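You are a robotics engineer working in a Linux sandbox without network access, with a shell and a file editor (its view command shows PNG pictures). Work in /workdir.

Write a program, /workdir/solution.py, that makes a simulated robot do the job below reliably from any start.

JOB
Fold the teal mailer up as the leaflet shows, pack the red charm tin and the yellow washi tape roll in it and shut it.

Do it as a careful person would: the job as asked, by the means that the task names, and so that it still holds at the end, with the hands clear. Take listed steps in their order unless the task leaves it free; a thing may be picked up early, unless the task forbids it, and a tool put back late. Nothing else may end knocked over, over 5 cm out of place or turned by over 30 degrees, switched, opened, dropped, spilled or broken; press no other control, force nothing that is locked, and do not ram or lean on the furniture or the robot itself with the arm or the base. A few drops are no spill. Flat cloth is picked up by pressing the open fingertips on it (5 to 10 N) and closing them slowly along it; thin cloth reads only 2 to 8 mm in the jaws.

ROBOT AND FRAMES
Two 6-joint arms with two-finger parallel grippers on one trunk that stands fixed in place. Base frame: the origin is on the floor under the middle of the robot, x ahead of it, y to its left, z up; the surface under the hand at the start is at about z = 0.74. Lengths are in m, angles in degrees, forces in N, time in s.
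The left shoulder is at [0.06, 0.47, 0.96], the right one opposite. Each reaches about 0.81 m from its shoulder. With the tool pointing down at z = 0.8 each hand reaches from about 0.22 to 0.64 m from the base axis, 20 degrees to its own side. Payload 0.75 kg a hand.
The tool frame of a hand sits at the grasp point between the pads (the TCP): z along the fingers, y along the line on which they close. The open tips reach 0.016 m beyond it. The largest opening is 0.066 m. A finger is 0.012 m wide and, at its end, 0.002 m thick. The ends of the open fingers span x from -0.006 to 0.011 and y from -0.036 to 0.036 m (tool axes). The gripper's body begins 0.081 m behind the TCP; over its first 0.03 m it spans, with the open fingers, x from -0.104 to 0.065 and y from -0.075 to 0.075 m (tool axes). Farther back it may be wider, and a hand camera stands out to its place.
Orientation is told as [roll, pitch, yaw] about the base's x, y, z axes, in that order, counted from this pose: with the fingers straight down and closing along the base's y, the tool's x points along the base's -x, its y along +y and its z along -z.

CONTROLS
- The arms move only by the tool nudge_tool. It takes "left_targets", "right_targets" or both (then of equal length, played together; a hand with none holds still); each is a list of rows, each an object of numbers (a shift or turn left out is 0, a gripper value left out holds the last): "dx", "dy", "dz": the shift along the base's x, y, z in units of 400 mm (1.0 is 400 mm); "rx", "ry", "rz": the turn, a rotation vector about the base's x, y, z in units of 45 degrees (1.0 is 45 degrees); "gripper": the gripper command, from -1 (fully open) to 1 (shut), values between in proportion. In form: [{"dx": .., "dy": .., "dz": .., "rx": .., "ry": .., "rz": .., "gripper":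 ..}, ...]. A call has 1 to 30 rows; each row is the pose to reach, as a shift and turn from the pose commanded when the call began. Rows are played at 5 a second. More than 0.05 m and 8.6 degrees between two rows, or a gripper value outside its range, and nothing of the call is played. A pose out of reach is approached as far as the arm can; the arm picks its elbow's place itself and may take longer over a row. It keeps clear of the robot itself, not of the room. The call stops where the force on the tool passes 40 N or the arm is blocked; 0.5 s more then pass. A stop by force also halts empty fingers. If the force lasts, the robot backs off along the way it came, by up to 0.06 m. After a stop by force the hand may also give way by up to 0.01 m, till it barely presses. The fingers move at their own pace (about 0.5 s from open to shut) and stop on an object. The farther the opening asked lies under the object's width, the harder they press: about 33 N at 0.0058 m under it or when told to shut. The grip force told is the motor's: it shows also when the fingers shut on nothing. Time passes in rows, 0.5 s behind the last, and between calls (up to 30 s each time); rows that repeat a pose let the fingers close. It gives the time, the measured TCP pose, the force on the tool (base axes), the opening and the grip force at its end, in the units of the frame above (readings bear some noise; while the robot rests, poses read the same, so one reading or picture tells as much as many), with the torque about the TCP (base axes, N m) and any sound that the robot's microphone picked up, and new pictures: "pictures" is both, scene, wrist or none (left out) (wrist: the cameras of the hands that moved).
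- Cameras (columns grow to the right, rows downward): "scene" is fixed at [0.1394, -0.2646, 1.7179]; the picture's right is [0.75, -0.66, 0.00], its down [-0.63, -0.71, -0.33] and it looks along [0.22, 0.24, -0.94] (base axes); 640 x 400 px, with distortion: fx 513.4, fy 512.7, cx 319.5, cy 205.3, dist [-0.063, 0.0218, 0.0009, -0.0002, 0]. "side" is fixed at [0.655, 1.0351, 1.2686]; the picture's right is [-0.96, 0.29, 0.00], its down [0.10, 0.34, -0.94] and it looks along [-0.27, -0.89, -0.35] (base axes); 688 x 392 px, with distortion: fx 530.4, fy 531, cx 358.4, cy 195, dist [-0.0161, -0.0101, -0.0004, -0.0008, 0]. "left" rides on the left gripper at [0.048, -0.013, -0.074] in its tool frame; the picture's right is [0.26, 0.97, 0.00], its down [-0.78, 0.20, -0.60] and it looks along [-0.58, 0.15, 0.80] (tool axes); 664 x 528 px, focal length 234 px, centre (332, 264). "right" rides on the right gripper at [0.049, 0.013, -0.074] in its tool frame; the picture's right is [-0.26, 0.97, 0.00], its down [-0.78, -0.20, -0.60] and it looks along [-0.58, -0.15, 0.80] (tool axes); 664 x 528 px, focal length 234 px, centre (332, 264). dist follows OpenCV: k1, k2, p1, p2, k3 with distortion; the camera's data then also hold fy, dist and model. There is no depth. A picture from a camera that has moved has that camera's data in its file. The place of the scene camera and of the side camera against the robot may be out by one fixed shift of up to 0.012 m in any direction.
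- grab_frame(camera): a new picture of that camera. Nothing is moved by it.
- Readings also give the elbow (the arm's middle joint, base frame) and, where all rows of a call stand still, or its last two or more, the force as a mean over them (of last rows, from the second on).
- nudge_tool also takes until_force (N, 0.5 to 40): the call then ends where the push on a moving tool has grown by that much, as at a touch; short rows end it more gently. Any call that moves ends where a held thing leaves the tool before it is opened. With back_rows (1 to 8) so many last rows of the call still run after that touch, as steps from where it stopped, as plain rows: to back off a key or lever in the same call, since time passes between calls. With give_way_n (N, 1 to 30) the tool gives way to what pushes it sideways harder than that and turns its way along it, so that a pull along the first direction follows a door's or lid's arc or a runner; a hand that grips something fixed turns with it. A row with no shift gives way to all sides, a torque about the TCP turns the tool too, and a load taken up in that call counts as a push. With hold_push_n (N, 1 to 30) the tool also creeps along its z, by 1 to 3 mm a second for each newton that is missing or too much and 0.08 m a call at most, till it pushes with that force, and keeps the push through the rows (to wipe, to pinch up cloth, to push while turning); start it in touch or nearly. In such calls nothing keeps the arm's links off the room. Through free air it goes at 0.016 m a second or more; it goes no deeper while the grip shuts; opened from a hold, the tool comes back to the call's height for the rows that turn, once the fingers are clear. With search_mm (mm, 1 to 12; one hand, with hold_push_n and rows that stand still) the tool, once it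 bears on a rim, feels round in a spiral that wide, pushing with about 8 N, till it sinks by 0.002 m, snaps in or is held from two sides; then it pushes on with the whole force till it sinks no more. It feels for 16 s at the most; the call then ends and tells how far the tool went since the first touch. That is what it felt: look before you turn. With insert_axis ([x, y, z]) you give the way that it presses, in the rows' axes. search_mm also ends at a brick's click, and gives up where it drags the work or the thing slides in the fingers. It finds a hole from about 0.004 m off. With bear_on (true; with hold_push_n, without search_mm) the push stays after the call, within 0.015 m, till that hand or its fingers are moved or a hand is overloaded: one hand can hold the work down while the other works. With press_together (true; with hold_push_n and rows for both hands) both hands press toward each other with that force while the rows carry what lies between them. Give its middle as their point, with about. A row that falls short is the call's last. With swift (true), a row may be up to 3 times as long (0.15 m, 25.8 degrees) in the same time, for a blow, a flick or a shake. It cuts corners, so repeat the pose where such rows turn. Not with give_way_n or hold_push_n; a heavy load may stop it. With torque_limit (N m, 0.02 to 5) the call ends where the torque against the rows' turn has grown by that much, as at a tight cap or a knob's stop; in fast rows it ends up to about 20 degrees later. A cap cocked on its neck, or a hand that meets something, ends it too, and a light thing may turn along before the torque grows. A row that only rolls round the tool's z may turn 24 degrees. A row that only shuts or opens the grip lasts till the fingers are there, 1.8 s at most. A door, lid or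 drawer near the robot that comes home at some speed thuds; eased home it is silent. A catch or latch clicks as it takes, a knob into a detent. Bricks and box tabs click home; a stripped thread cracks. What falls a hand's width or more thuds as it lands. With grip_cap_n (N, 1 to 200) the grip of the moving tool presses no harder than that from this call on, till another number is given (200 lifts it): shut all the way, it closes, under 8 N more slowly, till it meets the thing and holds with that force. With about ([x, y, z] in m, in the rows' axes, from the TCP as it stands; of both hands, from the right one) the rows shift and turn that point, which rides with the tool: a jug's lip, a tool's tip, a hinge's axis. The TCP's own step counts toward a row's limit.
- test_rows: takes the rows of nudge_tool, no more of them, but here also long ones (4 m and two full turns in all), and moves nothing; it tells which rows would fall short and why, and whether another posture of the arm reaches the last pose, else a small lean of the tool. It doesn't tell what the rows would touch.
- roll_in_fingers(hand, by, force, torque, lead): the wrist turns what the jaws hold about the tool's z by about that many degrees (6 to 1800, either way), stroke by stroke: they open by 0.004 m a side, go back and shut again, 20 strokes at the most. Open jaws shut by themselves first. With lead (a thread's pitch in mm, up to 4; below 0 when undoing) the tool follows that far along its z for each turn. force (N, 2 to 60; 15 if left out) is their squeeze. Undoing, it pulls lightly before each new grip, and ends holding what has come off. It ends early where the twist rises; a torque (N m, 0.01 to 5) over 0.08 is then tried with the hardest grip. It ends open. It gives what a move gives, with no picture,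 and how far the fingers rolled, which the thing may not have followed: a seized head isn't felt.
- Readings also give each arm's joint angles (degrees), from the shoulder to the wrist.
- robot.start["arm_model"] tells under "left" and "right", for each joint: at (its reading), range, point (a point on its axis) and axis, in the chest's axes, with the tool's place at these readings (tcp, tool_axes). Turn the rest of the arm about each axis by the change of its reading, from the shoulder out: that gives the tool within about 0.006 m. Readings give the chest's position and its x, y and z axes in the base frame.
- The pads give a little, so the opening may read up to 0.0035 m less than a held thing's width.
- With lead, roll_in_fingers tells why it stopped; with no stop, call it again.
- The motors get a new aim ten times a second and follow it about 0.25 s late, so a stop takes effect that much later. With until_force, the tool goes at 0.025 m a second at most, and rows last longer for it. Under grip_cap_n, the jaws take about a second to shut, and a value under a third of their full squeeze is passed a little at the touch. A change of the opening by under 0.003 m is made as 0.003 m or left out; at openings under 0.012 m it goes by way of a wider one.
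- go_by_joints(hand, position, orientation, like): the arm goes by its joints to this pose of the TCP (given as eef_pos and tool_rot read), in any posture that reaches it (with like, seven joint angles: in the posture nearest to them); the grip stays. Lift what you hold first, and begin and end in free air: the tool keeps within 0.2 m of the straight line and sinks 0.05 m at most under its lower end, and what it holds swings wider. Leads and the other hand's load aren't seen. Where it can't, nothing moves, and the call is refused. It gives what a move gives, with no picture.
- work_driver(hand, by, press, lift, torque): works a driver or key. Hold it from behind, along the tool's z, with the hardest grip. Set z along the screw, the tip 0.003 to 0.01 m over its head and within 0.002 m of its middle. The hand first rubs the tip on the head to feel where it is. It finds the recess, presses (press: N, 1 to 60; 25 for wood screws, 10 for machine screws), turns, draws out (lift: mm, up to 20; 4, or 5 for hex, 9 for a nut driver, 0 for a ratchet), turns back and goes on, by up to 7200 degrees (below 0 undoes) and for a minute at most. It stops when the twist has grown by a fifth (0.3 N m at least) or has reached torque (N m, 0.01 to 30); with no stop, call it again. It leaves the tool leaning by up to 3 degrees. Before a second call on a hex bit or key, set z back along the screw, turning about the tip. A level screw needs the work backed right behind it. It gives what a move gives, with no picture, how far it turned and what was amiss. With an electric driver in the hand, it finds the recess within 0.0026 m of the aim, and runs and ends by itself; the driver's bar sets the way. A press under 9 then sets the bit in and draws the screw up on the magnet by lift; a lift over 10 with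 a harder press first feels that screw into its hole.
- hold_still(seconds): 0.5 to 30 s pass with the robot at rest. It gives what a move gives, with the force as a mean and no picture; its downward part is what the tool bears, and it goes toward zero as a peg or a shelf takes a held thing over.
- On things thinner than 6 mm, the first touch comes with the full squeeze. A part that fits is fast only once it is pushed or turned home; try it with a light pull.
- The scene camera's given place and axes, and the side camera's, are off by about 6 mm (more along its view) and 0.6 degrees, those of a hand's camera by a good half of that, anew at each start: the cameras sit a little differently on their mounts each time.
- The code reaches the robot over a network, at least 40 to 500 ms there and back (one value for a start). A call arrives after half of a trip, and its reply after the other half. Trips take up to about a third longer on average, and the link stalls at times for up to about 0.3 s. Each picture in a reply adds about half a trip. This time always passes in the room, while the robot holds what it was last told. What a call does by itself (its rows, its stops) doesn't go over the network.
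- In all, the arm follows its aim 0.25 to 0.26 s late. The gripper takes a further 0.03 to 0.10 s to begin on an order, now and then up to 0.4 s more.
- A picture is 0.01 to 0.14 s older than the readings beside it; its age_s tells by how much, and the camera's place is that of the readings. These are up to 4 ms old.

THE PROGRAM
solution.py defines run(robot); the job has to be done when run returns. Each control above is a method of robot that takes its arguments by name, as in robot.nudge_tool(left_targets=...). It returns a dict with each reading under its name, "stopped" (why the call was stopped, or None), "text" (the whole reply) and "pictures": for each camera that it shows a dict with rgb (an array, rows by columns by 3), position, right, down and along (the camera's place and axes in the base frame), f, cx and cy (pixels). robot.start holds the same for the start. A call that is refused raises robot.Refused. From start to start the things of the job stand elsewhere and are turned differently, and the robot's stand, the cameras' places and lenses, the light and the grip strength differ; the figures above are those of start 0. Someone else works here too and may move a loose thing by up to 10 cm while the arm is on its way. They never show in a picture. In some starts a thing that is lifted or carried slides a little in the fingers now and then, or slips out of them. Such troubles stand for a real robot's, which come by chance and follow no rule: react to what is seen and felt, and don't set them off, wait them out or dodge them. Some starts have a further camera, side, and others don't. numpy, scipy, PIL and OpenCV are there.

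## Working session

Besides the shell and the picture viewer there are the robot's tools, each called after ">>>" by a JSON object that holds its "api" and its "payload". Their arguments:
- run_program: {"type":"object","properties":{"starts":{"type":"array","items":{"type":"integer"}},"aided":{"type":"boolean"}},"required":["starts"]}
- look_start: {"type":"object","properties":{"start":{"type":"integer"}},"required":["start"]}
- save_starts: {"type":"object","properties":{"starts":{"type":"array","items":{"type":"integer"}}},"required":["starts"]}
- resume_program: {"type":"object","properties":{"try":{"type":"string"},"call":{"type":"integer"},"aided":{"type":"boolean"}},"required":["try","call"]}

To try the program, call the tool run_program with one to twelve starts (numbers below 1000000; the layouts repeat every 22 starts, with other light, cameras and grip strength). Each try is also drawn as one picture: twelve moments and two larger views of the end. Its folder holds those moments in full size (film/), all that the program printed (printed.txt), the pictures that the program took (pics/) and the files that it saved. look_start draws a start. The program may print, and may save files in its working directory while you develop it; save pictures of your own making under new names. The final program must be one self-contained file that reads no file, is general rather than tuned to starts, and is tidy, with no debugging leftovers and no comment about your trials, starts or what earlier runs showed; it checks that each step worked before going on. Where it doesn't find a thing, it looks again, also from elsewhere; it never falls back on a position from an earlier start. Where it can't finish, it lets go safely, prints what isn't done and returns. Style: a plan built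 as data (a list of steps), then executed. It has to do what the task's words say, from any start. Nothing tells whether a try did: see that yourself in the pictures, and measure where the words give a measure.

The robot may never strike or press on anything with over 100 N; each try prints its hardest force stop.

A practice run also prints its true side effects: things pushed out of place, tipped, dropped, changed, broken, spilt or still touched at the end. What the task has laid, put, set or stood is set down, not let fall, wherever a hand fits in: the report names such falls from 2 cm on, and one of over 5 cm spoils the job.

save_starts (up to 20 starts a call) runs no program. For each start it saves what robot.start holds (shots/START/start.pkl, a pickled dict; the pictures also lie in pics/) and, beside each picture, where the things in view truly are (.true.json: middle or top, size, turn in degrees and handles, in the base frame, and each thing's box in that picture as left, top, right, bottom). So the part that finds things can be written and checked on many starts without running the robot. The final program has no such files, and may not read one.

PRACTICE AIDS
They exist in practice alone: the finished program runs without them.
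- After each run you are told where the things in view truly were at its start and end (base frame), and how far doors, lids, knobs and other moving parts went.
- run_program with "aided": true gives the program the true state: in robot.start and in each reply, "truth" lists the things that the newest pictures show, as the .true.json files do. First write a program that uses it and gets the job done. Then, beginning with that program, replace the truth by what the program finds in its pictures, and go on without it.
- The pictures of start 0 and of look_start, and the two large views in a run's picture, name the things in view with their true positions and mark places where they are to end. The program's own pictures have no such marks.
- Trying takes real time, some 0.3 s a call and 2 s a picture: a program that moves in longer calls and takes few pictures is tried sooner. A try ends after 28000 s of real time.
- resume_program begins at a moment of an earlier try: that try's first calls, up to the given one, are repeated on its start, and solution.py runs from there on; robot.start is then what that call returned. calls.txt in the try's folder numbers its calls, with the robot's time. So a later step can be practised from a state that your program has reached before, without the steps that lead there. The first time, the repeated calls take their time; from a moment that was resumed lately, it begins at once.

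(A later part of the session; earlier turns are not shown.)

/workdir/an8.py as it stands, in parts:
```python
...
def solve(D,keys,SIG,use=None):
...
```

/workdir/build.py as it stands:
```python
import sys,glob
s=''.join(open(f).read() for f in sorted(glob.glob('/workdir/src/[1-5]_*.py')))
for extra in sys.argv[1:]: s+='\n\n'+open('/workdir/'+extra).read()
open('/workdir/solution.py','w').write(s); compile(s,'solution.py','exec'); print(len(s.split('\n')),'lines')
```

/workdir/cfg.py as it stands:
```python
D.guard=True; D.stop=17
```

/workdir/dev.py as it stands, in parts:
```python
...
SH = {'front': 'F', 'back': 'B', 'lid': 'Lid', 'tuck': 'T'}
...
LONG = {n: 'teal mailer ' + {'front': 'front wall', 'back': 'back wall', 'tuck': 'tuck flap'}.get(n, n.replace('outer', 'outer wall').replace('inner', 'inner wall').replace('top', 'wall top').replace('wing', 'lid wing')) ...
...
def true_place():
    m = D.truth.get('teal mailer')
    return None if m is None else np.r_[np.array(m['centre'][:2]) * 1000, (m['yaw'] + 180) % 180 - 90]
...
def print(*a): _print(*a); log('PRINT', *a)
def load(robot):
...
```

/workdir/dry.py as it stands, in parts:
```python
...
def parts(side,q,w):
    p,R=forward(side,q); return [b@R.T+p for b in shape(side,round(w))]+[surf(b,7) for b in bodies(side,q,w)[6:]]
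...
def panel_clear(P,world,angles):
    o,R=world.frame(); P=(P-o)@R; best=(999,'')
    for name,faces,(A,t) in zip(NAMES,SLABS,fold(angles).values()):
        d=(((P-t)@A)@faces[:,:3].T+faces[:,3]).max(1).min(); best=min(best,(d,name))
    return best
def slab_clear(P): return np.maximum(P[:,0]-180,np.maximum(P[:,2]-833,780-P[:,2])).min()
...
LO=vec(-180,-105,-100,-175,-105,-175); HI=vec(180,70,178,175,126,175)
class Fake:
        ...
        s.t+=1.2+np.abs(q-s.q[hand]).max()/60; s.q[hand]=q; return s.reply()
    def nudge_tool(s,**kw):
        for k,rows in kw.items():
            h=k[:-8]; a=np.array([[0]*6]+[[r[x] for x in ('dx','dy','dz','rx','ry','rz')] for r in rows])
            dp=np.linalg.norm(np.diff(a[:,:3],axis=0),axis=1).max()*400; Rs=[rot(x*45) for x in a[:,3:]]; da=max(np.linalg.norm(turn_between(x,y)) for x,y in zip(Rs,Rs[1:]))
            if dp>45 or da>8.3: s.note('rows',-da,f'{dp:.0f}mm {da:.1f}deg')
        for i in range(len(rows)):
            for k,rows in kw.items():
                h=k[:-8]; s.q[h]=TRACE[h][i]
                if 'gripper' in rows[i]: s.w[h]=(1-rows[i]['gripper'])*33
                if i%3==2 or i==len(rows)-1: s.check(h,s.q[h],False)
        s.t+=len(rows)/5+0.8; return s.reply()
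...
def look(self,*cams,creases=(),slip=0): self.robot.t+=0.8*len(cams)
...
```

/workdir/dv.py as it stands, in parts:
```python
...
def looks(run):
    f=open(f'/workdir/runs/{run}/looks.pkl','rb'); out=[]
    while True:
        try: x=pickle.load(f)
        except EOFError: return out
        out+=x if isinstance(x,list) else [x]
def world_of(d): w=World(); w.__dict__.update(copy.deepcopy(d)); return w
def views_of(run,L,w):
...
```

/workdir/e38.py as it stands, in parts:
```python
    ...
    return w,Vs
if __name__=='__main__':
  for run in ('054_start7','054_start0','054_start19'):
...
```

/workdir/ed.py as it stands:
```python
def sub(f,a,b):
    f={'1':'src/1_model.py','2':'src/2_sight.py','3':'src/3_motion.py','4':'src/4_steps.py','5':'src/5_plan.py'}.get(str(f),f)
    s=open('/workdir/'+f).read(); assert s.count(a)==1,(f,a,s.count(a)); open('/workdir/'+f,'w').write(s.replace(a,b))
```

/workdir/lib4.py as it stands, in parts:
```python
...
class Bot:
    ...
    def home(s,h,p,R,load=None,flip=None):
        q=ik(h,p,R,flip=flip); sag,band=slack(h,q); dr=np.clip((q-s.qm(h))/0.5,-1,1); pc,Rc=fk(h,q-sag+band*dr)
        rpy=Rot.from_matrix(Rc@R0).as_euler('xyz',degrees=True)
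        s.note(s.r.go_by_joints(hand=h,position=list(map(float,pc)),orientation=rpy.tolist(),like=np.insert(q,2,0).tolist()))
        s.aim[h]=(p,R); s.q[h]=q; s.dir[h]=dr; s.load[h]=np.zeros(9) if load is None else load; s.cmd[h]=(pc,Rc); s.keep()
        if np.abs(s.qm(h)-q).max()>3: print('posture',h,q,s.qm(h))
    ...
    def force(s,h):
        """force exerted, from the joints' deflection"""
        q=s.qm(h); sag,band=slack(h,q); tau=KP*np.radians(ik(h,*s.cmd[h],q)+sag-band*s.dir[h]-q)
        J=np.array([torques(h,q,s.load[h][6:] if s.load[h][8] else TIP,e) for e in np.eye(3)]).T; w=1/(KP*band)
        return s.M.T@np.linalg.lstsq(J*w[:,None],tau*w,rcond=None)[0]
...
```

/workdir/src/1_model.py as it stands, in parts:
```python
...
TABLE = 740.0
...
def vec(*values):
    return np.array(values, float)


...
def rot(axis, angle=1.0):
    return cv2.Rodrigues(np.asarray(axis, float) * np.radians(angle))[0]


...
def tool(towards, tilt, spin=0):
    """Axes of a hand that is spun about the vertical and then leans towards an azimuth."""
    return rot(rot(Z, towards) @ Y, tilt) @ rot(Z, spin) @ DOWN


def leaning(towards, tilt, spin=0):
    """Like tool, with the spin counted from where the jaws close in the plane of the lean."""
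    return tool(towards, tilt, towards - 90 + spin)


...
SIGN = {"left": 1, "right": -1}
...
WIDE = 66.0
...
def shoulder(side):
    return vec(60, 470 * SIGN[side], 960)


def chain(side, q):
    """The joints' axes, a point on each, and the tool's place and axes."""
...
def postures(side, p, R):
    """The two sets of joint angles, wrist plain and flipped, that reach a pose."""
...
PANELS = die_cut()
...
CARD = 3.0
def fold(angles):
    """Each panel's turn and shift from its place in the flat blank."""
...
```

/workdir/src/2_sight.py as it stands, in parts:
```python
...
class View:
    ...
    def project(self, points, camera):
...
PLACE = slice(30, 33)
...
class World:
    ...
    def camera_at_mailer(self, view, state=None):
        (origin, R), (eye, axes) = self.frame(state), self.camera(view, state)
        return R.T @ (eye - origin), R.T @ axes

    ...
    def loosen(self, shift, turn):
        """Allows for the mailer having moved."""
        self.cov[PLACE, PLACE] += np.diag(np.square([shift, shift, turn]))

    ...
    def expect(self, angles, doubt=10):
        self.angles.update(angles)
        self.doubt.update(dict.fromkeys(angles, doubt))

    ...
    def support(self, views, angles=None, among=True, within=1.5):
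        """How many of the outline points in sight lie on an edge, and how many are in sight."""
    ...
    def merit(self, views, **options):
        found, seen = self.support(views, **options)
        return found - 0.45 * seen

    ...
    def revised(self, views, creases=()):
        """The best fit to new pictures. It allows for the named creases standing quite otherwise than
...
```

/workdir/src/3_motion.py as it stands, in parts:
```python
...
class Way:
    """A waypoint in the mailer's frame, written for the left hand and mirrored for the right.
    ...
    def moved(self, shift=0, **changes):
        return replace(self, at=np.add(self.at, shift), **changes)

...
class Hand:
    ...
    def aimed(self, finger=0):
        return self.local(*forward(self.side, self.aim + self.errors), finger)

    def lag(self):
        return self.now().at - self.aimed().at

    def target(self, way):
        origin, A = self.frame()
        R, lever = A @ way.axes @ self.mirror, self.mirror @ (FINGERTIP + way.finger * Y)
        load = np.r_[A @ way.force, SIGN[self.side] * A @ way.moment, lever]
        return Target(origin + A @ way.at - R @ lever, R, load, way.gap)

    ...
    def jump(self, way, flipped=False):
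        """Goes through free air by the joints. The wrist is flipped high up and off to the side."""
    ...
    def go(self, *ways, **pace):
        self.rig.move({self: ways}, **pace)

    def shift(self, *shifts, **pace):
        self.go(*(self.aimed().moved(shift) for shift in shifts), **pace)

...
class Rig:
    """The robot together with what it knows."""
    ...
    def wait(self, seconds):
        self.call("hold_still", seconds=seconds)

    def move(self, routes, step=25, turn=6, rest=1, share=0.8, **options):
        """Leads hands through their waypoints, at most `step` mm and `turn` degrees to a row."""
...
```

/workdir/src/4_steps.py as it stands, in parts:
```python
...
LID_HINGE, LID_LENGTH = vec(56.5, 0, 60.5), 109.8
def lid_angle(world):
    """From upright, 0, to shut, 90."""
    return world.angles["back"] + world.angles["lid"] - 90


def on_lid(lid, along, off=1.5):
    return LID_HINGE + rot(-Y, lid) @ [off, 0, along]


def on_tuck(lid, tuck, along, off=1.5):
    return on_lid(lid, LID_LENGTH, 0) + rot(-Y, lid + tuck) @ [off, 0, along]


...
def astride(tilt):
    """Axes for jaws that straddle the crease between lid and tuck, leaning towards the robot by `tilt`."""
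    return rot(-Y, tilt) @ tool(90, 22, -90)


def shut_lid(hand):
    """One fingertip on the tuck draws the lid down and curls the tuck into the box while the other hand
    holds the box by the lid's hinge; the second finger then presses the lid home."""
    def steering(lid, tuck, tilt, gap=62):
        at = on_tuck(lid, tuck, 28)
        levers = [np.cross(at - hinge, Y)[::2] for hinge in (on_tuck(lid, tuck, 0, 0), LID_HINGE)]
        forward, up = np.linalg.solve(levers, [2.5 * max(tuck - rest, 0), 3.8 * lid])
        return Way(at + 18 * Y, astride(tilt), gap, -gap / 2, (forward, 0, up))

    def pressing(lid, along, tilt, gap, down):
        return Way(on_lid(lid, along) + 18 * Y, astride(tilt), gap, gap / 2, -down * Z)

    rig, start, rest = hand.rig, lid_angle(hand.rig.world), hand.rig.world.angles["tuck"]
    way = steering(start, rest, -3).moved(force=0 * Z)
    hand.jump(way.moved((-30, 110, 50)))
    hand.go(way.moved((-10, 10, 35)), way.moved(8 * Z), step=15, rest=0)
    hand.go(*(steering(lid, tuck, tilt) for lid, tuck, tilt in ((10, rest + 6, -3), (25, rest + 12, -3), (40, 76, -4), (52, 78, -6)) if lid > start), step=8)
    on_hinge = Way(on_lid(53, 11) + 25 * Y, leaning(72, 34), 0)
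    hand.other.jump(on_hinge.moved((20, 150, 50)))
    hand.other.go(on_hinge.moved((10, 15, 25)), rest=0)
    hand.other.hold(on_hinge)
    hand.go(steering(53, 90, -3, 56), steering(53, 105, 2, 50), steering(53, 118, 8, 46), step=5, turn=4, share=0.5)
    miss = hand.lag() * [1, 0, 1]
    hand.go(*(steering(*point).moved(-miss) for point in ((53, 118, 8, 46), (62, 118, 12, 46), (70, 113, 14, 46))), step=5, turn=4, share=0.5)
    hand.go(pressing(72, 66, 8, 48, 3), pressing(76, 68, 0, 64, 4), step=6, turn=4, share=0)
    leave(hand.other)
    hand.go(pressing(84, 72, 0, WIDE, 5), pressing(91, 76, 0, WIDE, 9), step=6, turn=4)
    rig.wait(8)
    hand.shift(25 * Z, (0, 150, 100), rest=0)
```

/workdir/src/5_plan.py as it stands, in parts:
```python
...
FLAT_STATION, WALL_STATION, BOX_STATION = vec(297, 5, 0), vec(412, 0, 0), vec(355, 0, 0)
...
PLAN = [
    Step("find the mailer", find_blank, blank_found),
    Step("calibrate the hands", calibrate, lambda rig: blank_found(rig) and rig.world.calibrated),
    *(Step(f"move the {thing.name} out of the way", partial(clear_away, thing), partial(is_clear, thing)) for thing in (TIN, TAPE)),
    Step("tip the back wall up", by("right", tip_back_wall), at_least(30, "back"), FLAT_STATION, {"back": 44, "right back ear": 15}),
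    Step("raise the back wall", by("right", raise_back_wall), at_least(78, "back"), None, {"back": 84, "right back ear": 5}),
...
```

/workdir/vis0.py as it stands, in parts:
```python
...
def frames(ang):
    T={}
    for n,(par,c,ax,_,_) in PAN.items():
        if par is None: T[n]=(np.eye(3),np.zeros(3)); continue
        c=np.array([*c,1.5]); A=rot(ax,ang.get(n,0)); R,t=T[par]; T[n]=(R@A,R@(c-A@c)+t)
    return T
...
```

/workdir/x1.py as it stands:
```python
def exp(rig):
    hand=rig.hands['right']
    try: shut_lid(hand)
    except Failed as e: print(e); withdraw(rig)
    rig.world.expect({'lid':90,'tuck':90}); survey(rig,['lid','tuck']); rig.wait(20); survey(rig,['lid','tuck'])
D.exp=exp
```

```bash
cd /workdir && cat > e39.py <<'E'
exec(open('dry.py').read().split("if __name__")[0])
r=pickle.load(open('shots/19/start.pkl','rb')); f=Fake(r); rig=f.rig=Rig(f); w=rig.world; w.state[PLACE]=BOX_STATION
for st in PLAN[:17]: w.expect(st.folds)
w.expect({'back':90,'front':90})
R_,L_=rig.hands['right'],rig.hands['left']
def P_of(h,way,gap):
    t=h.target(way); q=postures(h.side,t.p,t.R)[0]; return q,parts(h.side,q,gap)
def steer(lid,tuck,tilt,gap,v,lean): return Way(on_tuck(lid,tuck,28)+v*Y,rot(-Y,tilt)@tool(90,lean,-90),gap,-gap/2)
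for v,lean in ((0,22),(0,30),(-15,22),(18,22)):
    Rs=[]
    for lid,tuck,tilt,gap in ((52,78,-6,62),(53,105,2,50),(53,118,8,46),(70,113,14,46),(76,100,0,64)):
        q,P=P_of(R_,steer(lid,tuck,tilt,gap,v,lean),gap); Rs.append(np.vstack(P))
        if v==0: print(lid,tuck,q,[round(panel_clear(p,w,{**w.angles,'lid':lid,'tuck':tuck})[0]) for p in P[:6]],round(min(slab_clear(p) for p in P)))
    tree=cKDTree(np.vstack(Rs)); out=[]
    for az in range(30,100,10):
      for tilt in range(25,70,8):
        for spin in range(-180,180,30):
            way=Way(vec(70,-v,45),leaning(az,tilt,spin),0); q,P=P_of(L_,way,0)
            m=np.minimum(q-LO,HI-q).min(); d=np.linalg.norm(chain('left',q)[1][3]-shoulder('left'))
            if m<10 or abs(q[4])<18 or d>565: continue
            A=np.vstack(P); c=tree.query(A)[0].min(); pc=min(panel_clear(p,w,{**w.angles,'lid':50,'tuck':90})[0] for p in P[2:6])
            fc=min(panel_clear(p,w,{**w.angles,'lid':50,'tuck':90})[0] for p in P[:2])
            out.append((round(min(c-10,pc,A[:,2].min()-TABLE,575-np.vstack(P[:6])[:,0].max())),round(c),round(pc),round(fc),az,tilt,spin,round(d),str(q)))
    print(v,lean); [print('  ',o) for o in sorted(out)[::-1][:6]]
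E
OMP_NUM_THREADS=1 python3 e39.py
```

```text
52 78 [ 53.  34.  81.  22.  52. -48.] [-1, 3, 44, 45, 73, 24] 77
53 105 [ 55.  32.  86.  16.  44. -45.] [-1, 1, 37, 37, 69, 21] 77
53 118 [ 57.  30.  89.   9.  38. -40.] [0, 4, 40, 37, 67, 19] 77
70 113 [ 60.  31.  95.  -1.  28. -31.] [0, -1, 37, 38, 73, 19] 55
76 100 [ 55.  36.  87.  20.  40. -48.] [0, -1, 44, 50, 91, 26] 77
0 22
   (31, 41, 31, 7, 60, 41, 120, 556, '[ 38.  57.  58.  45.  66. 109.]')
   (29, 48, 29, 8, 60, 49, 120, 555, '[ 36.  59.  59.  54.  68. 102.]')
   (24, 34, 33, 5, 60, 49, 150, 554, '[ 36.  58.  59.  54.  68. 132.]')
   (24, 34, 31, 6, 60, 49, -180, 554, '[ 36.  58.  59.  54.  68. 162.]')
   (23, 47, 23, 2, 70, 57, 150, 523, '[ 35.  55.  72.  69.  60. 123.]')
   (23, 44, 23, 8, 60, 49, 90, 556, '[36. 59. 59. 54. 68. 72.]')
52 78 [ 51.  31.  89.  34.  44. -58.] [-1, 2, 37, 37, 72, 19] 77
53 105 [ 53.  30.  93.  29.  35. -57.] [-1, 1, 34, 32, 68, 18] 77
53 118 [ 55.  28.  96.  23.  29. -55.] [-1, 4, 37, 30, 62, 17] 76
70 113 [ 58.  29. 101.  16.  18. -49.] [0, -1, 32, 32, 72, 14] 55
76 100 [ 53.  35.  94.  35.  32. -64.] [0, -1, 36, 41, 89, 16] 77
0 30
   (31, 45, 31, 7, 60, 41, 120, 556, '[ 38.  57.  58.  45.  66. 109.]')
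   (31, 42, 31, 6, 60, 49, -180, 554, '[ 36.  58.  59.  54.  68. 162.]')
   (30, 42, 33, 5, 60, 49, 150, 554, '[ 36.  58.  59.  54.  68. 132.]')
   (29, 50, 29, 8, 60, 49, 120, 555, '[ 36.  59.  59.  54.  68. 102.]')
   (27, 39, 27, 3, 70, 49, 150, 526, '[ 37.  53.  71.  60.  57. 132.]')
   (27, 37, 27, 5, 60, 41, -150, 556, '[  39.   57.   58.   45.   66. -161.]')
-15 22
   (31, 41, 31, 7, 60, 41, 120, 547, '[ 37.  55.  62.  46.  65. 106.]')
   (29, 48, 29, 8, 60, 49, 120, 546, '[35. 57. 63. 54. 68. 99.]')
   (27, 44, 27, 8, 60, 49, 90, 547, '[35. 57. 62. 54. 68. 70.]')
   (24, 49, 30, 7, 60, 57, -180, 546, '[ 33.  59.  63.  63.  71. 154.]')
   (24, 47, 25, 8, 60, 57, -90, 547, '[  33.   59.   62.   62.   71. -116.]')
   (24, 34, 36, 5, 60, 49, 150, 545, '[ 35.  57.  63.  55.  67. 129.]')
18 22
   (23, 35, 23, 3, 70, 41, 120, 544, '[ 41.  54.  64.  48.  56. 115.]')
   (20, 30, 21, 3, 70, 49, 150, 537, '[ 39.  55.  67.  59.  57. 135.]')
   (19, 45, 19, 3, 70, 49, 120, 538, '[ 38.  55.  66.  59.  57. 105.]')
   (17, 47, 17, 2, 70, 57, 150, 534, '[ 37.  57.  68.  69.  59. 126.]')
   (16, 45, 16, 4, 70, 57, -180, 533, '[ 37.  57.  68.  69.  59. 156.]')
   (15, 50, 16, 2, 70, 65, 150, 533, '[ 35.  60.  68.  78.  63. 118.]')
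```

```bash
cd /workdir && python3 - <<'E'
s=open('src/4_steps.py').read(); a=s.index('def shut_lid')
s=s[:a]+'''def shut_lid(hand):
    """One fingertip on the tuck draws the lid down and curls the tuck into the box, which the other hand
    backs from behind; the second finger then presses the lid home."""
    def steering(lid, tuck, tilt, gap=62):
        at = on_tuck(lid, tuck, 28)
        levers = [np.cross(at - hinge, Y)[::2] for hinge in (on_tuck(lid, tuck, 0, 0), LID_HINGE)]
        forward, up = np.linalg.solve(levers, [2.5 * max(tuck - rest, 0), 3.8 * max(lid - start, 0)])
        return Way(at, astride(tilt), gap, -gap / 2, (forward, 0, up))

    def pressing(lid, along, tilt, gap, down):
        return Way(on_lid(lid, along), astride(tilt), gap, gap / 2, -down * Z)

    rig, backer, start, rest = hand.rig, hand.other, lid_angle(hand.rig.world), hand.rig.world.angles["tuck"]
    way = steering(start, rest, -3).moved(force=0 * Z)
    hand.jump(way.moved((-30, 128, 50)))
    hand.go(way.moved((-10, 10, 35)), way.moved(8 * Z), step=15, rest=0)
    hand.go(*(steering(lid, tuck, tilt) for lid, tuck, tilt in ((10, rest + 6, -3), (25, rest + 12, -3), (40, 76, -4), (52, 78, -6)) if lid > start), step=8)
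    behind = Way(vec(59, 0, 50), leaning(62, 43, 120), 0)
    backer.jump(behind.moved((30, 160, 50)))
    backer.go(behind.moved((25, 30, 15)), behind.moved(12 * X), step=20, rest=0)
    backer.go(behind, step=4)
    rig.world.expect({"lid": 50, "tuck": 80}, 5)
    rig.look(hand.side, backer.side, slip=5)
    for point in ((53, 90, -3, 56), (53, 105, 2, 50), (53, 118, 8, 46)):
        way = steering(*point)
        rig.move({hand: [way], backer: [backer.aimed().moved(force=-way.force[0] * X)]}, step=5, turn=4)
    rig.world.expect({"lid": 53, "tuck": 112}, 6)
    rig.look(hand.side, backer.side, slip=3)
    miss = hand.lag() * [1, 0, 1]
    for point in ((53, 118, 8, 46), (62, 118, 12, 46), (70, 113, 14, 46)):
        hand.go(steering(*point).moved(-miss), step=5, turn=4)
    rig.move({hand: [pressing(72, 66, 8, 48, 3), pressing(76, 68, 0, 64, 4)], backer: [backer.aimed()] * 2}, step=6, turn=4)
    backer.go(behind.moved(12 * X), behind.moved((25, 30, 15)), behind.moved((10, 190, 60)), rest=0)
    hand.go(pressing(84, 72, 0, WIDE, 5), pressing(91, 76, 0, WIDE, 9), step=6, turn=4)
    rig.wait(8)
    hand.shift(25 * Z, (0, 170, 100), rest=0)
'''
open('src/4_steps.py','w').write(s)
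E
OMP_NUM_THREADS=1 python3 dry.py 19 17 18; python3 build.py dev.py cfg.py x1.py
```

```text
1514 lines
Traceback (most recent call last):
  File "/workdir/dry.py", line 104, in <module>
    print(dry(*map(int,sys.argv[1:])))
          ~~~^^^^^^^^^^^^^^^^^^^^^^^^
  File "/workdir/dry.py", line 98, in dry
    st.act(rig); rig.world.expect(st.folds); survey(rig)
                                             ~~~~~~^^^^^
  File "<string>", line 811, in survey
  File "<string>", line 806, in stand_off
  File "<string>", line 704, in grip
  File "<string>", line 698, in go
  File "<string>", line 752, in move
  File "<string>", line 757, in play
  File "<string>", line 728, in call
  File "/workdir/dry.py", line 62, in nudge_tool
    h=k[:-8]; a=np.array([[0]*6]+[[r[x] for x in ('dx','dy','dz','rx','ry','rz')] for r in rows])
                                                                                           ^^^^
TypeError: 'int' object is not iterable
```

>>> {"api": "resume_program", "payload": {"try": "061_start19", "call": 475, "aided": true}}

```text
start 19: the program ran to its end; ended at 889 s after 36 calls; force stops 0; side effects: none; picture: runs/063_start19/film.png
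truly, at the start (base frame, m): teal mailer middle [0.351, 0.036, 0.741], turned -95.0 degrees; red charm tin middle [0.399, -0.3, 0.749], turned -104.0 degrees; teal mailer inside top [0.355, 0.035, 0.743], turned -95.0 degrees; yellow washi tape roll middle [0.412, 0.369, 0.748], turned -105.0 degrees; teal mailer left wall top middle [0.363, 0.186, 0.741], turned to 0.0 degrees (shut 90.0, open 0.0); teal mailer left inner wall middle [0.366, 0.218, 0.741], turned to 0.0 degrees (shut 90.0, open 0.0); teal mailer left outer wall middle [0.361, 0.153, 0.741], turned to -0.0 degrees (shut 90.0, open 0.0); teal mailer left back ear middle [0.444, 0.138, 0.741], turned to 0.0 degrees (shut 90.0, open 0.0); teal mailer left front ear middle [0.275, 0.152, 0.741], turned to -0.0 degrees (shut 90.0, open 0.0); teal mailer left lid wing middle [0.53, 0.12, 0.741], turned to 0.0 degrees (shut 90.0, open 0.0); teal mailer back wall middle [0.437, 0.029, 0.741], turned to -0.0 degrees (shut 90.0, open 0.0); teal mailer front wall middle [0.265, 0.043, 0.741], turned to 0.0 degrees (shut 90.0, open 0.0); teal mailer right wall top middle [0.338, -0.115, 0.741], turned to 0.0 degrees (shut 90.0, open 0.0); teal mailer right inner wall middle [0.336, -0.147, 0.741], turned to 0.0 degrees (shut 90.0, open 0.0); teal mailer right outer wall middle [0.341, -0.082, 0.741], turned to -0.0 degrees (shut 90.0, open 0.0); teal mailer right front ear middle [0.257, -0.067, 0.741], turned to -0.0 degrees (shut 90.0, open 0.0)
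truly, at the end (base frame, m): teal mailer middle [0.334, -0.003, 0.741], turned -87.0 degrees; red charm tin middle [0.336, -0.027, 0.752], turned 3.0 degrees; teal mailer right wall top middle [0.338, -0.089, 0.8], turned to 92.0 degrees (shut 90.0, open 0.0); teal mailer left wall top middle [0.331, 0.082, 0.8], turned to 92.5 degrees (shut 90.0, open 0.0); teal mailer right outer wall middle [0.338, -0.092, 0.771], turned to 89.5 degrees (shut 90.0, open 0.0); teal mailer left outer wall middle [0.33, 0.085, 0.771], turned to 89.5 degrees (shut 90.0, open 0.0); teal mailer right inner wall middle [0.338, -0.085, 0.771], turned to 87.3 degrees (shut 90.0, open 0.0); teal mailer right lid wing middle [0.338, -0.08, 0.777], turned to 92.2 degrees (shut 90.0, open 0.0); teal mailer left inner wall middle [0.331, 0.078, 0.771], turned to 86.8 degrees (shut 90.0, open 0.0); teal mailer left lid wing middle [0.332, 0.073, 0.777], turned to 92.1 degrees (shut 90.0, open 0.0); teal mailer right back ear middle [0.369, -0.087, 0.769], turned to 89.5 degrees (shut 90.0, open 0.0); teal mailer lid middle [0.335, -0.003, 0.798], turned to 91.3 degrees (shut 90.0, open 0.0); teal mailer front wall middle [0.278, -0.006, 0.771], turned to 89.3 degrees (shut 90.0, open 0.0); teal mailer tuck flap middle [0.281, -0.006, 0.77], turned to 88.2 degrees (shut 90.0, open 0.0); teal mailer back wall middle [0.39, -0.001, 0.771], turned to 91.1 degrees (shut 90.0, open 0.0); napkin middle [0.55, -0.502, 0.76], its own corners [[0.541, -0.414, 0.741], [0.528, -0.485, 0.746], [0.54, -0.607, 0.741], [0.631, -0.443, 0.741]], 24% lying open
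truly, parts that move: teal mailer left wall top turns from 90 (shut) to 0 (open) degrees: 0 at the start, 0 to 92.7 on the way, 92.5 at the end; teal mailer left inner wall turns from 90 (shut) to 0 (open) degrees: 0 at the start, 0 to 86.8 on the way, 86.8 at the end; teal mailer left outer wall turns from 90 (shut) to 0 (open) degrees: -0 at the start, -0 to 89.5 on the way, 89.5 at the end; teal mailer left back ear turns from 90 (shut) to 0 (open) degrees: 0 at the start, 0 to 0 on the way, 0 at the end; teal mailer left front ear turns from 90 (shut) to 0 (open) degrees: -0 at the start, -0 to 89.5 on the way, 89.5 at the end; teal mailer left lid wing turns from 90 (shut) to 0 (open) degrees: 0 at the start, 0 to 92.1 on the way, 92.1 at the end; teal mailer back wall turns from 90 (shut) to 0 (open) degrees: -0 at the start, -0 to 91.3 on the way, 91.1 at the end; teal mailer front wall turns from 90 (shut) to 0 (open) degrees: 0 at the start, 0 to 89.6 on the way, 89.3 at the end
```

```bash
cd /workdir; cut -c1-170 runs/063_start19/log.txt
```

```text
479 816s shut_lid/jump right | 1,0,0  | F=90 B=89 T=60 eLF=90 eLB=90 oL=90 tL=93 iL=87 wL=92 eRF=90 eRB=90 oR=90 tR=92 iR=87 wR=92 
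480 819s exp/shut_lid r:e(0,0,1) w62 14N | 1,0,0  |  
481 824s exp/shut_lid r:e(-1,-1,-1) w62 5N | 0,0,-1  | B=91 Lid=50 T=84 
482 827s shut_lid/jump left | 0,0,-1  |  
483 830s exp/shut_lid l:e(-1,-1,1) w0 10N | 0,0,-1  |  
484 831s exp/shut_lid l:e(1,0,1) w0 15N | 0,0,0  | T=82 
486 LOOK rl 355,1,0 err [-2.3, 0.0, -0.3] ag [0.69, 0.89] 0.3s 
=== 486 looked
487 833s exp/shut_lid l:e(0,0,1) w0 10N r:e(-2,0,-1) w56 12N | 1,0,0  | Lid=55 T=88 
488 834s exp/shut_lid l:e(0,0,1) w0 11N r:e(-1,0,-2) w51 9N | 1,0,0  | T=106 
489 835s exp/shut_lid l:e(-1,1,1) w0 5N r:e(0,0,-2) w46 10N | 1,-1,1  | T=121 
491 LOOK rl 354,-1,1 err [-2.0, -1.1, -0.0] ag [0.72, 0.85] 0.4s Lid=57(54) T=112(121)
   GUARD tuck
492 837s exp/shut_lid r:e(2,2,-3) w46 11N | 1,-2,2  | Lid=50 
493 839s exp/shut_lid r:e(9,3,1) w46 8N | 1,-2,3  | Lid=53 T=128 
494 840s exp/shut_lid r:e(10,3,4) w47 11N | 1,-2,3  | Lid=64 T=130 
495 842s exp/shut_lid l:e(1,-1,3) w0 11N r:e(3,3,-3) w64 8N | -14,-2,2  | Lid=77 T=100 
496 844s exp/shut_lid l:e(2,-1,0) w0 9N | -14,-2,2  |  
497 846s exp/shut_lid r:e(8,3,3) w65 25N | -19,-2,2  | Lid=92 T=88 
498 855s exp/shut_lid  | -19,-2,2  |  
499 858s exp/shut_lid r:e(0,-1,0) w66 8N | -20,-2,2  |  
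500 860s stand_off/jump left | -20,-2,2  |  
501 862s stand_off/grip l:e(0,0,-1) w66 7N | -20,-2,2  |  
502 863s stand_off/jump right | -20,-2,2  |  
505 LOOK slr 332,-2,3 err [-1.6, 1.5, 0.0] ag [0.54, 0.83, 0.77] 2.6s Lid=91(91) T=85(88)
=== 505 surveyed
506 887s run/exp  | 2,-1,0  |  
507 888s stand_off/jump left | 2,-1,0  |  
508 888s stand_off/jump right | 2,-1,0  |  
511 LOOK slr 333,-1,3 err [-1.5, 2.0, 0.1] ag [0.54, 0.81, 0.81] 1.1s Lid=91(91) T=88(88)
=== 511 surveyed
```

View /workdir/runs/063_start19/film.png

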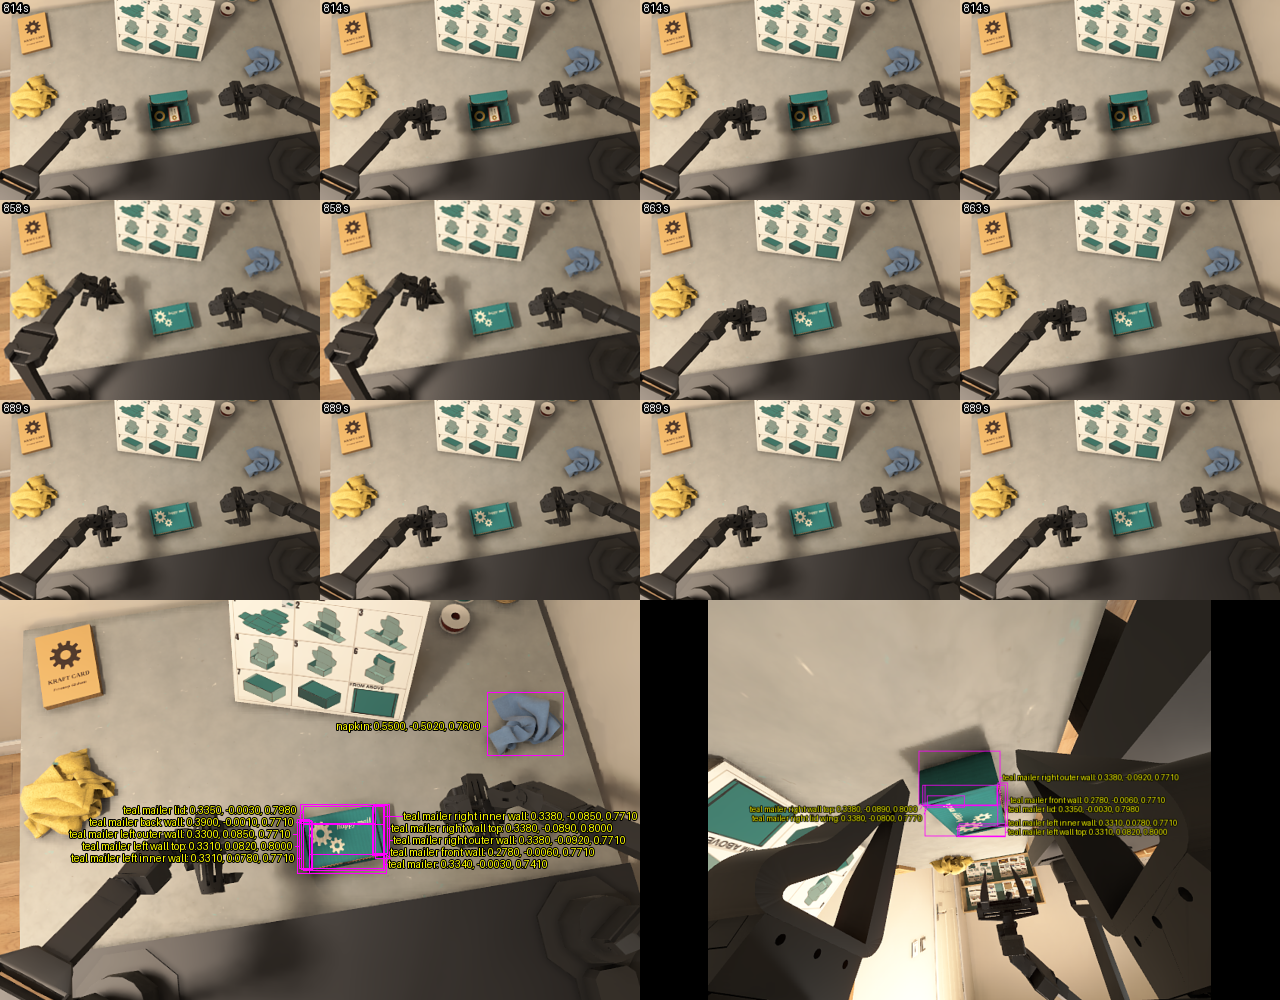

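```bash
cd /workdir
sed -i 's/for k,rows in kw.items():\r\?$/for k,rows in kw.items():/; s/    def nudge_tool(s,\*\*kw):/    def nudge_tool(s,grip_cap_n=0,**kw):/' dry.py; cp -r src src_063
```

```text
(no output)
```

```bash
cd /workdir && python3 - <<'E'
from ed import sub
sub(2,'''    def outline(self, camera, frames, among=True):''','''    @cached_property
    def tealness(self):
        """At half size: 1 where the picture is teal, -1 where it is not, 0 where the robot is in the way."""
        return cv2.resize(np.clip((self.teal - 0.14) * 12, -1, 1) * self.free, None, fx=0.5, fy=0.5, interpolation=cv2.INTER_AREA)

    def silhouette(self, camera, frames):
        mask = np.zeros_like(self.tealness)
        for panel, (R, t) in zip(PANELS.values(), frames.values()):
            corners = np.insert(panel.corners, 2, CARD / 2, axis=1) @ R.T + t
            cv2.fillConvexPoly(mask, self.hull(corners, camera) // 2, 1)
        return mask

    def outline(self, camera, frames, among=True):''')
sub(2,'''    def cover(self, corners, camera):
        """Marks the pixels that a convex body hides."""
        share = np.linspace(0, 1, 12)[:, None, None, None]
        points = (corners[:, None] * share + corners * (1 - share)).reshape(-1, 3)
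        points = points[(points - camera[0]) @ camera[1][:, 2] > 6]
        if len(points) > 2:
            hull = cv2.convexHull(np.clip(self.project(points, camera), -4000, 4000).astype(np.int32))
            cv2.fillConvexPoly(self.free, hull, 0)
            cv2.polylines(self.free, [hull], True, 0, 20 if self.name in SIGN else 5)
''','''    def hull(self, corners, camera):
        """The outline in the picture of a convex body, which may reach behind the camera."""
        share = np.linspace(0, 1, 12)[:, None, None, None]
        points = (corners[:, None] * share + corners * (1 - share)).reshape(-1, 3)
        pixels = self.project(points[(points - camera[0]) @ camera[1][:, 2] > 6], camera)
        return cv2.convexHull(np.clip(pixels if len(pixels) else [[-99, -99]], -4000, 4000).astype(np.int32))

    def cover(self, corners, camera):
        hull = self.hull(corners, camera)
        cv2.fillConvexPoly(self.free, hull, 0)
        cv2.polylines(self.free, [hull], True, 0, 20 if self.name in SIGN else 5)
''')
sub(1,"from functools import partial","from functools import cached_property, partial")
sub(2,'''    def merit(self, views, **options):
        found, seen = self.support(views, **options)
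        return found - 0.45 * seen
''','''    def merit(self, views, angles=None, **options):
        """Counts for the outline lying on edges, and for the silhouette covering teal and nothing else."""
        (found, seen), frames, area = self.support(views, angles, **options), fold(angles or self.angles), 0
        for view in views:
            camera = self.camera_at_mailer(view)
            area += (view.silhouette(camera, frames) * view.tealness).sum() * (2 * np.linalg.norm(camera[0]) / view.lens["f"]) ** 2
        return found - 0.45 * seen + area / AREA
''')
sub(2,'KNOWN = 33','KNOWN = 33\nAREA = 30')
sub(2,'''        score = cv2.resize(np.clip((view.teal - 0.14) * 12, -1, 1) * view.free, None, fx=0.5, fy=0.5, interpolation=cv2.INTER_AREA)
''','')
sub(2,"cv2.filter2D(score, -1, stamp,","cv2.filter2D(view.tealness, -1, stamp,")
E
cat > ev.py <<'E'
# ev.py RUN... : replay looks with creases, list the errors
exec(open('dv.py').read())
import sys
exec(open('dev.py').read().split('class D')[0].split('\n',3)[3])
def replay(run,L):
    w=world_of(L['before']); slip,creases=L['slip'],L['creases']; locked={n:a for n,a in L['after']['angles'].items() if L['after']['doubt'][n]<0.55 and a>85}
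    w.loosen(slip,slip/2.5); w.doubt={n:min(np.hypot(d,10 if n in creases else slip/2),12) for n,d in w.doubt.items()}; w.expect(locked,0.5)
    V=views_of(run,L,w); return w.revised(V,[c for c in creases if c not in locked]),V
def truth(L): return {n:L['truth'][LONG[n]]['now'] for n in SH if LONG[n] in L['truth']}
if __name__=='__main__':
    for a in sys.argv[1:]:
        if '=' in a: exec(a); continue
        run,_,ns=a.partition(':')
        for L in looks(run):
            if not L['creases'] or 'n' not in L or (ns and str(L['n']) not in ns.split(',')): continue
            t=time.process_time(); w,V=replay(run,L); T=truth(L)
            bad=[f"{SH[n]}={w.angles[n]:.0f}({T[n]:.0f})" for n in L['creases'] if n in T and abs(w.angles[n]-T[n])>4 and 'top' not in n and 'inner' not in n]
            if bad or ns: print(run,L['n'],*bad,'err',w.place-true_place(L),f'{time.process_time()-t:.1f}s')
E
export OMP_NUM_THREADS=1; (python3 ev.py AREA=1e9 055_start7 056_start19 061_start19 062_start19 063_start19 > /tmp/a.txt &  python3 ev.py 055_start7 056_start19 061_start19 062_start19 063_start19 > /tmp/b.txt; wait); cat /tmp/a.txt; echo; cat /tmp/b.txt
```

```text
056_start19 318 oL=99(90) eLF=82(90) eLB=100(90) err [-0.8 -0.1  0.7] 4.3s
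056_start19 376 eRF=77(90) eRB=77(90) err [-0.1  0.6  0.4] 4.3s
056_start19 485 wL=86(45) err [0.1 0.1 0.4] 4.5s
056_start19 503 wL=13(44) err [0.3 0.3 0.5] 6.3s
056_start19 521 wL=35(44) err [2.6 0.6 0.9] 2.3s
061_start19 457 wL=108(92) err [-0.9  0.5  0.3] 1.3s
062_start19 499 Lid=97(54) T=62(50) err [-1.4  0.4  0.8] 2.2s
062_start19 505 Lid=99(54) T=59(50) err [-1.5  0.3  0.8] 2.2s

056_start19 228 eLF=103(99) err [-1.1 -0.2  0.3] 3.0s
056_start19 318 oL=99(90) eLF=82(90) eLB=100(90) err [-0.8 -0.1  0.7] 4.1s
056_start19 485 wL=19(45) err [9.3 0.1 0.4] 5.4s
056_start19 503 wL=8(44) err [7.2 1.1 2.8] 6.2s
056_start19 521 wL=35(44) err [2.6 0.6 0.9] 2.0s
061_start19 439 T=66(62) err [-1.1  0.4  0.2] 1.4s
061_start19 457 wL=108(92) err [-0.9  0.5  0.3] 1.4s
062_start19 499 T=24(50) err [-1.1  0.7  1. ] 2.1s
```

```bash
cd /workdir; ls; wc -l src/*.py dev.py cfg.py x1.py build.py; cat cfg.py; cat build.py
```

```text
an4.py
an5.py
an6.py
an7.py
an8.py
an9.py
build.py
cfg.py
dev.py
dry.py
dv.py
e30.py
e31.py
e32.py
e33.py
e34.py
e35.py
e36.py
e37.py
e38.py
e39.py
ed.py
ev.py
geo.py
hand.py
kin.py
kinlib.py
lg.sh
lib4.py
model.py
mont.py
old
opt.py
pics
res.py
resume.txt
runs
shots
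sl.py
smoke.py
solution.py
src
src_063
start0
steps.py
t.py
util.py
v
vis0.py
x1.py
  264 src/1_model.py
  324 src/2_sight.py
  220 src/3_motion.py
  542 src/4_steps.py
   77 src/5_plan.py
   91 dev.py
    1 cfg.py
    6 x1.py
    4 build.py
 1529 total
D.guard=True; D.stop=17
import sys,glob
s=''.join(open(f).read() for f in sorted(glob.glob('/workdir/src/[1-5]_*.py')))
for extra in sys.argv[1:]: s+='\n\n'+open('/workdir/'+extra).read()
open('/workdir/solution.py','w').write(s); compile(s,'solution.py','exec'); print(len(s.split('\n')),'lines')
```

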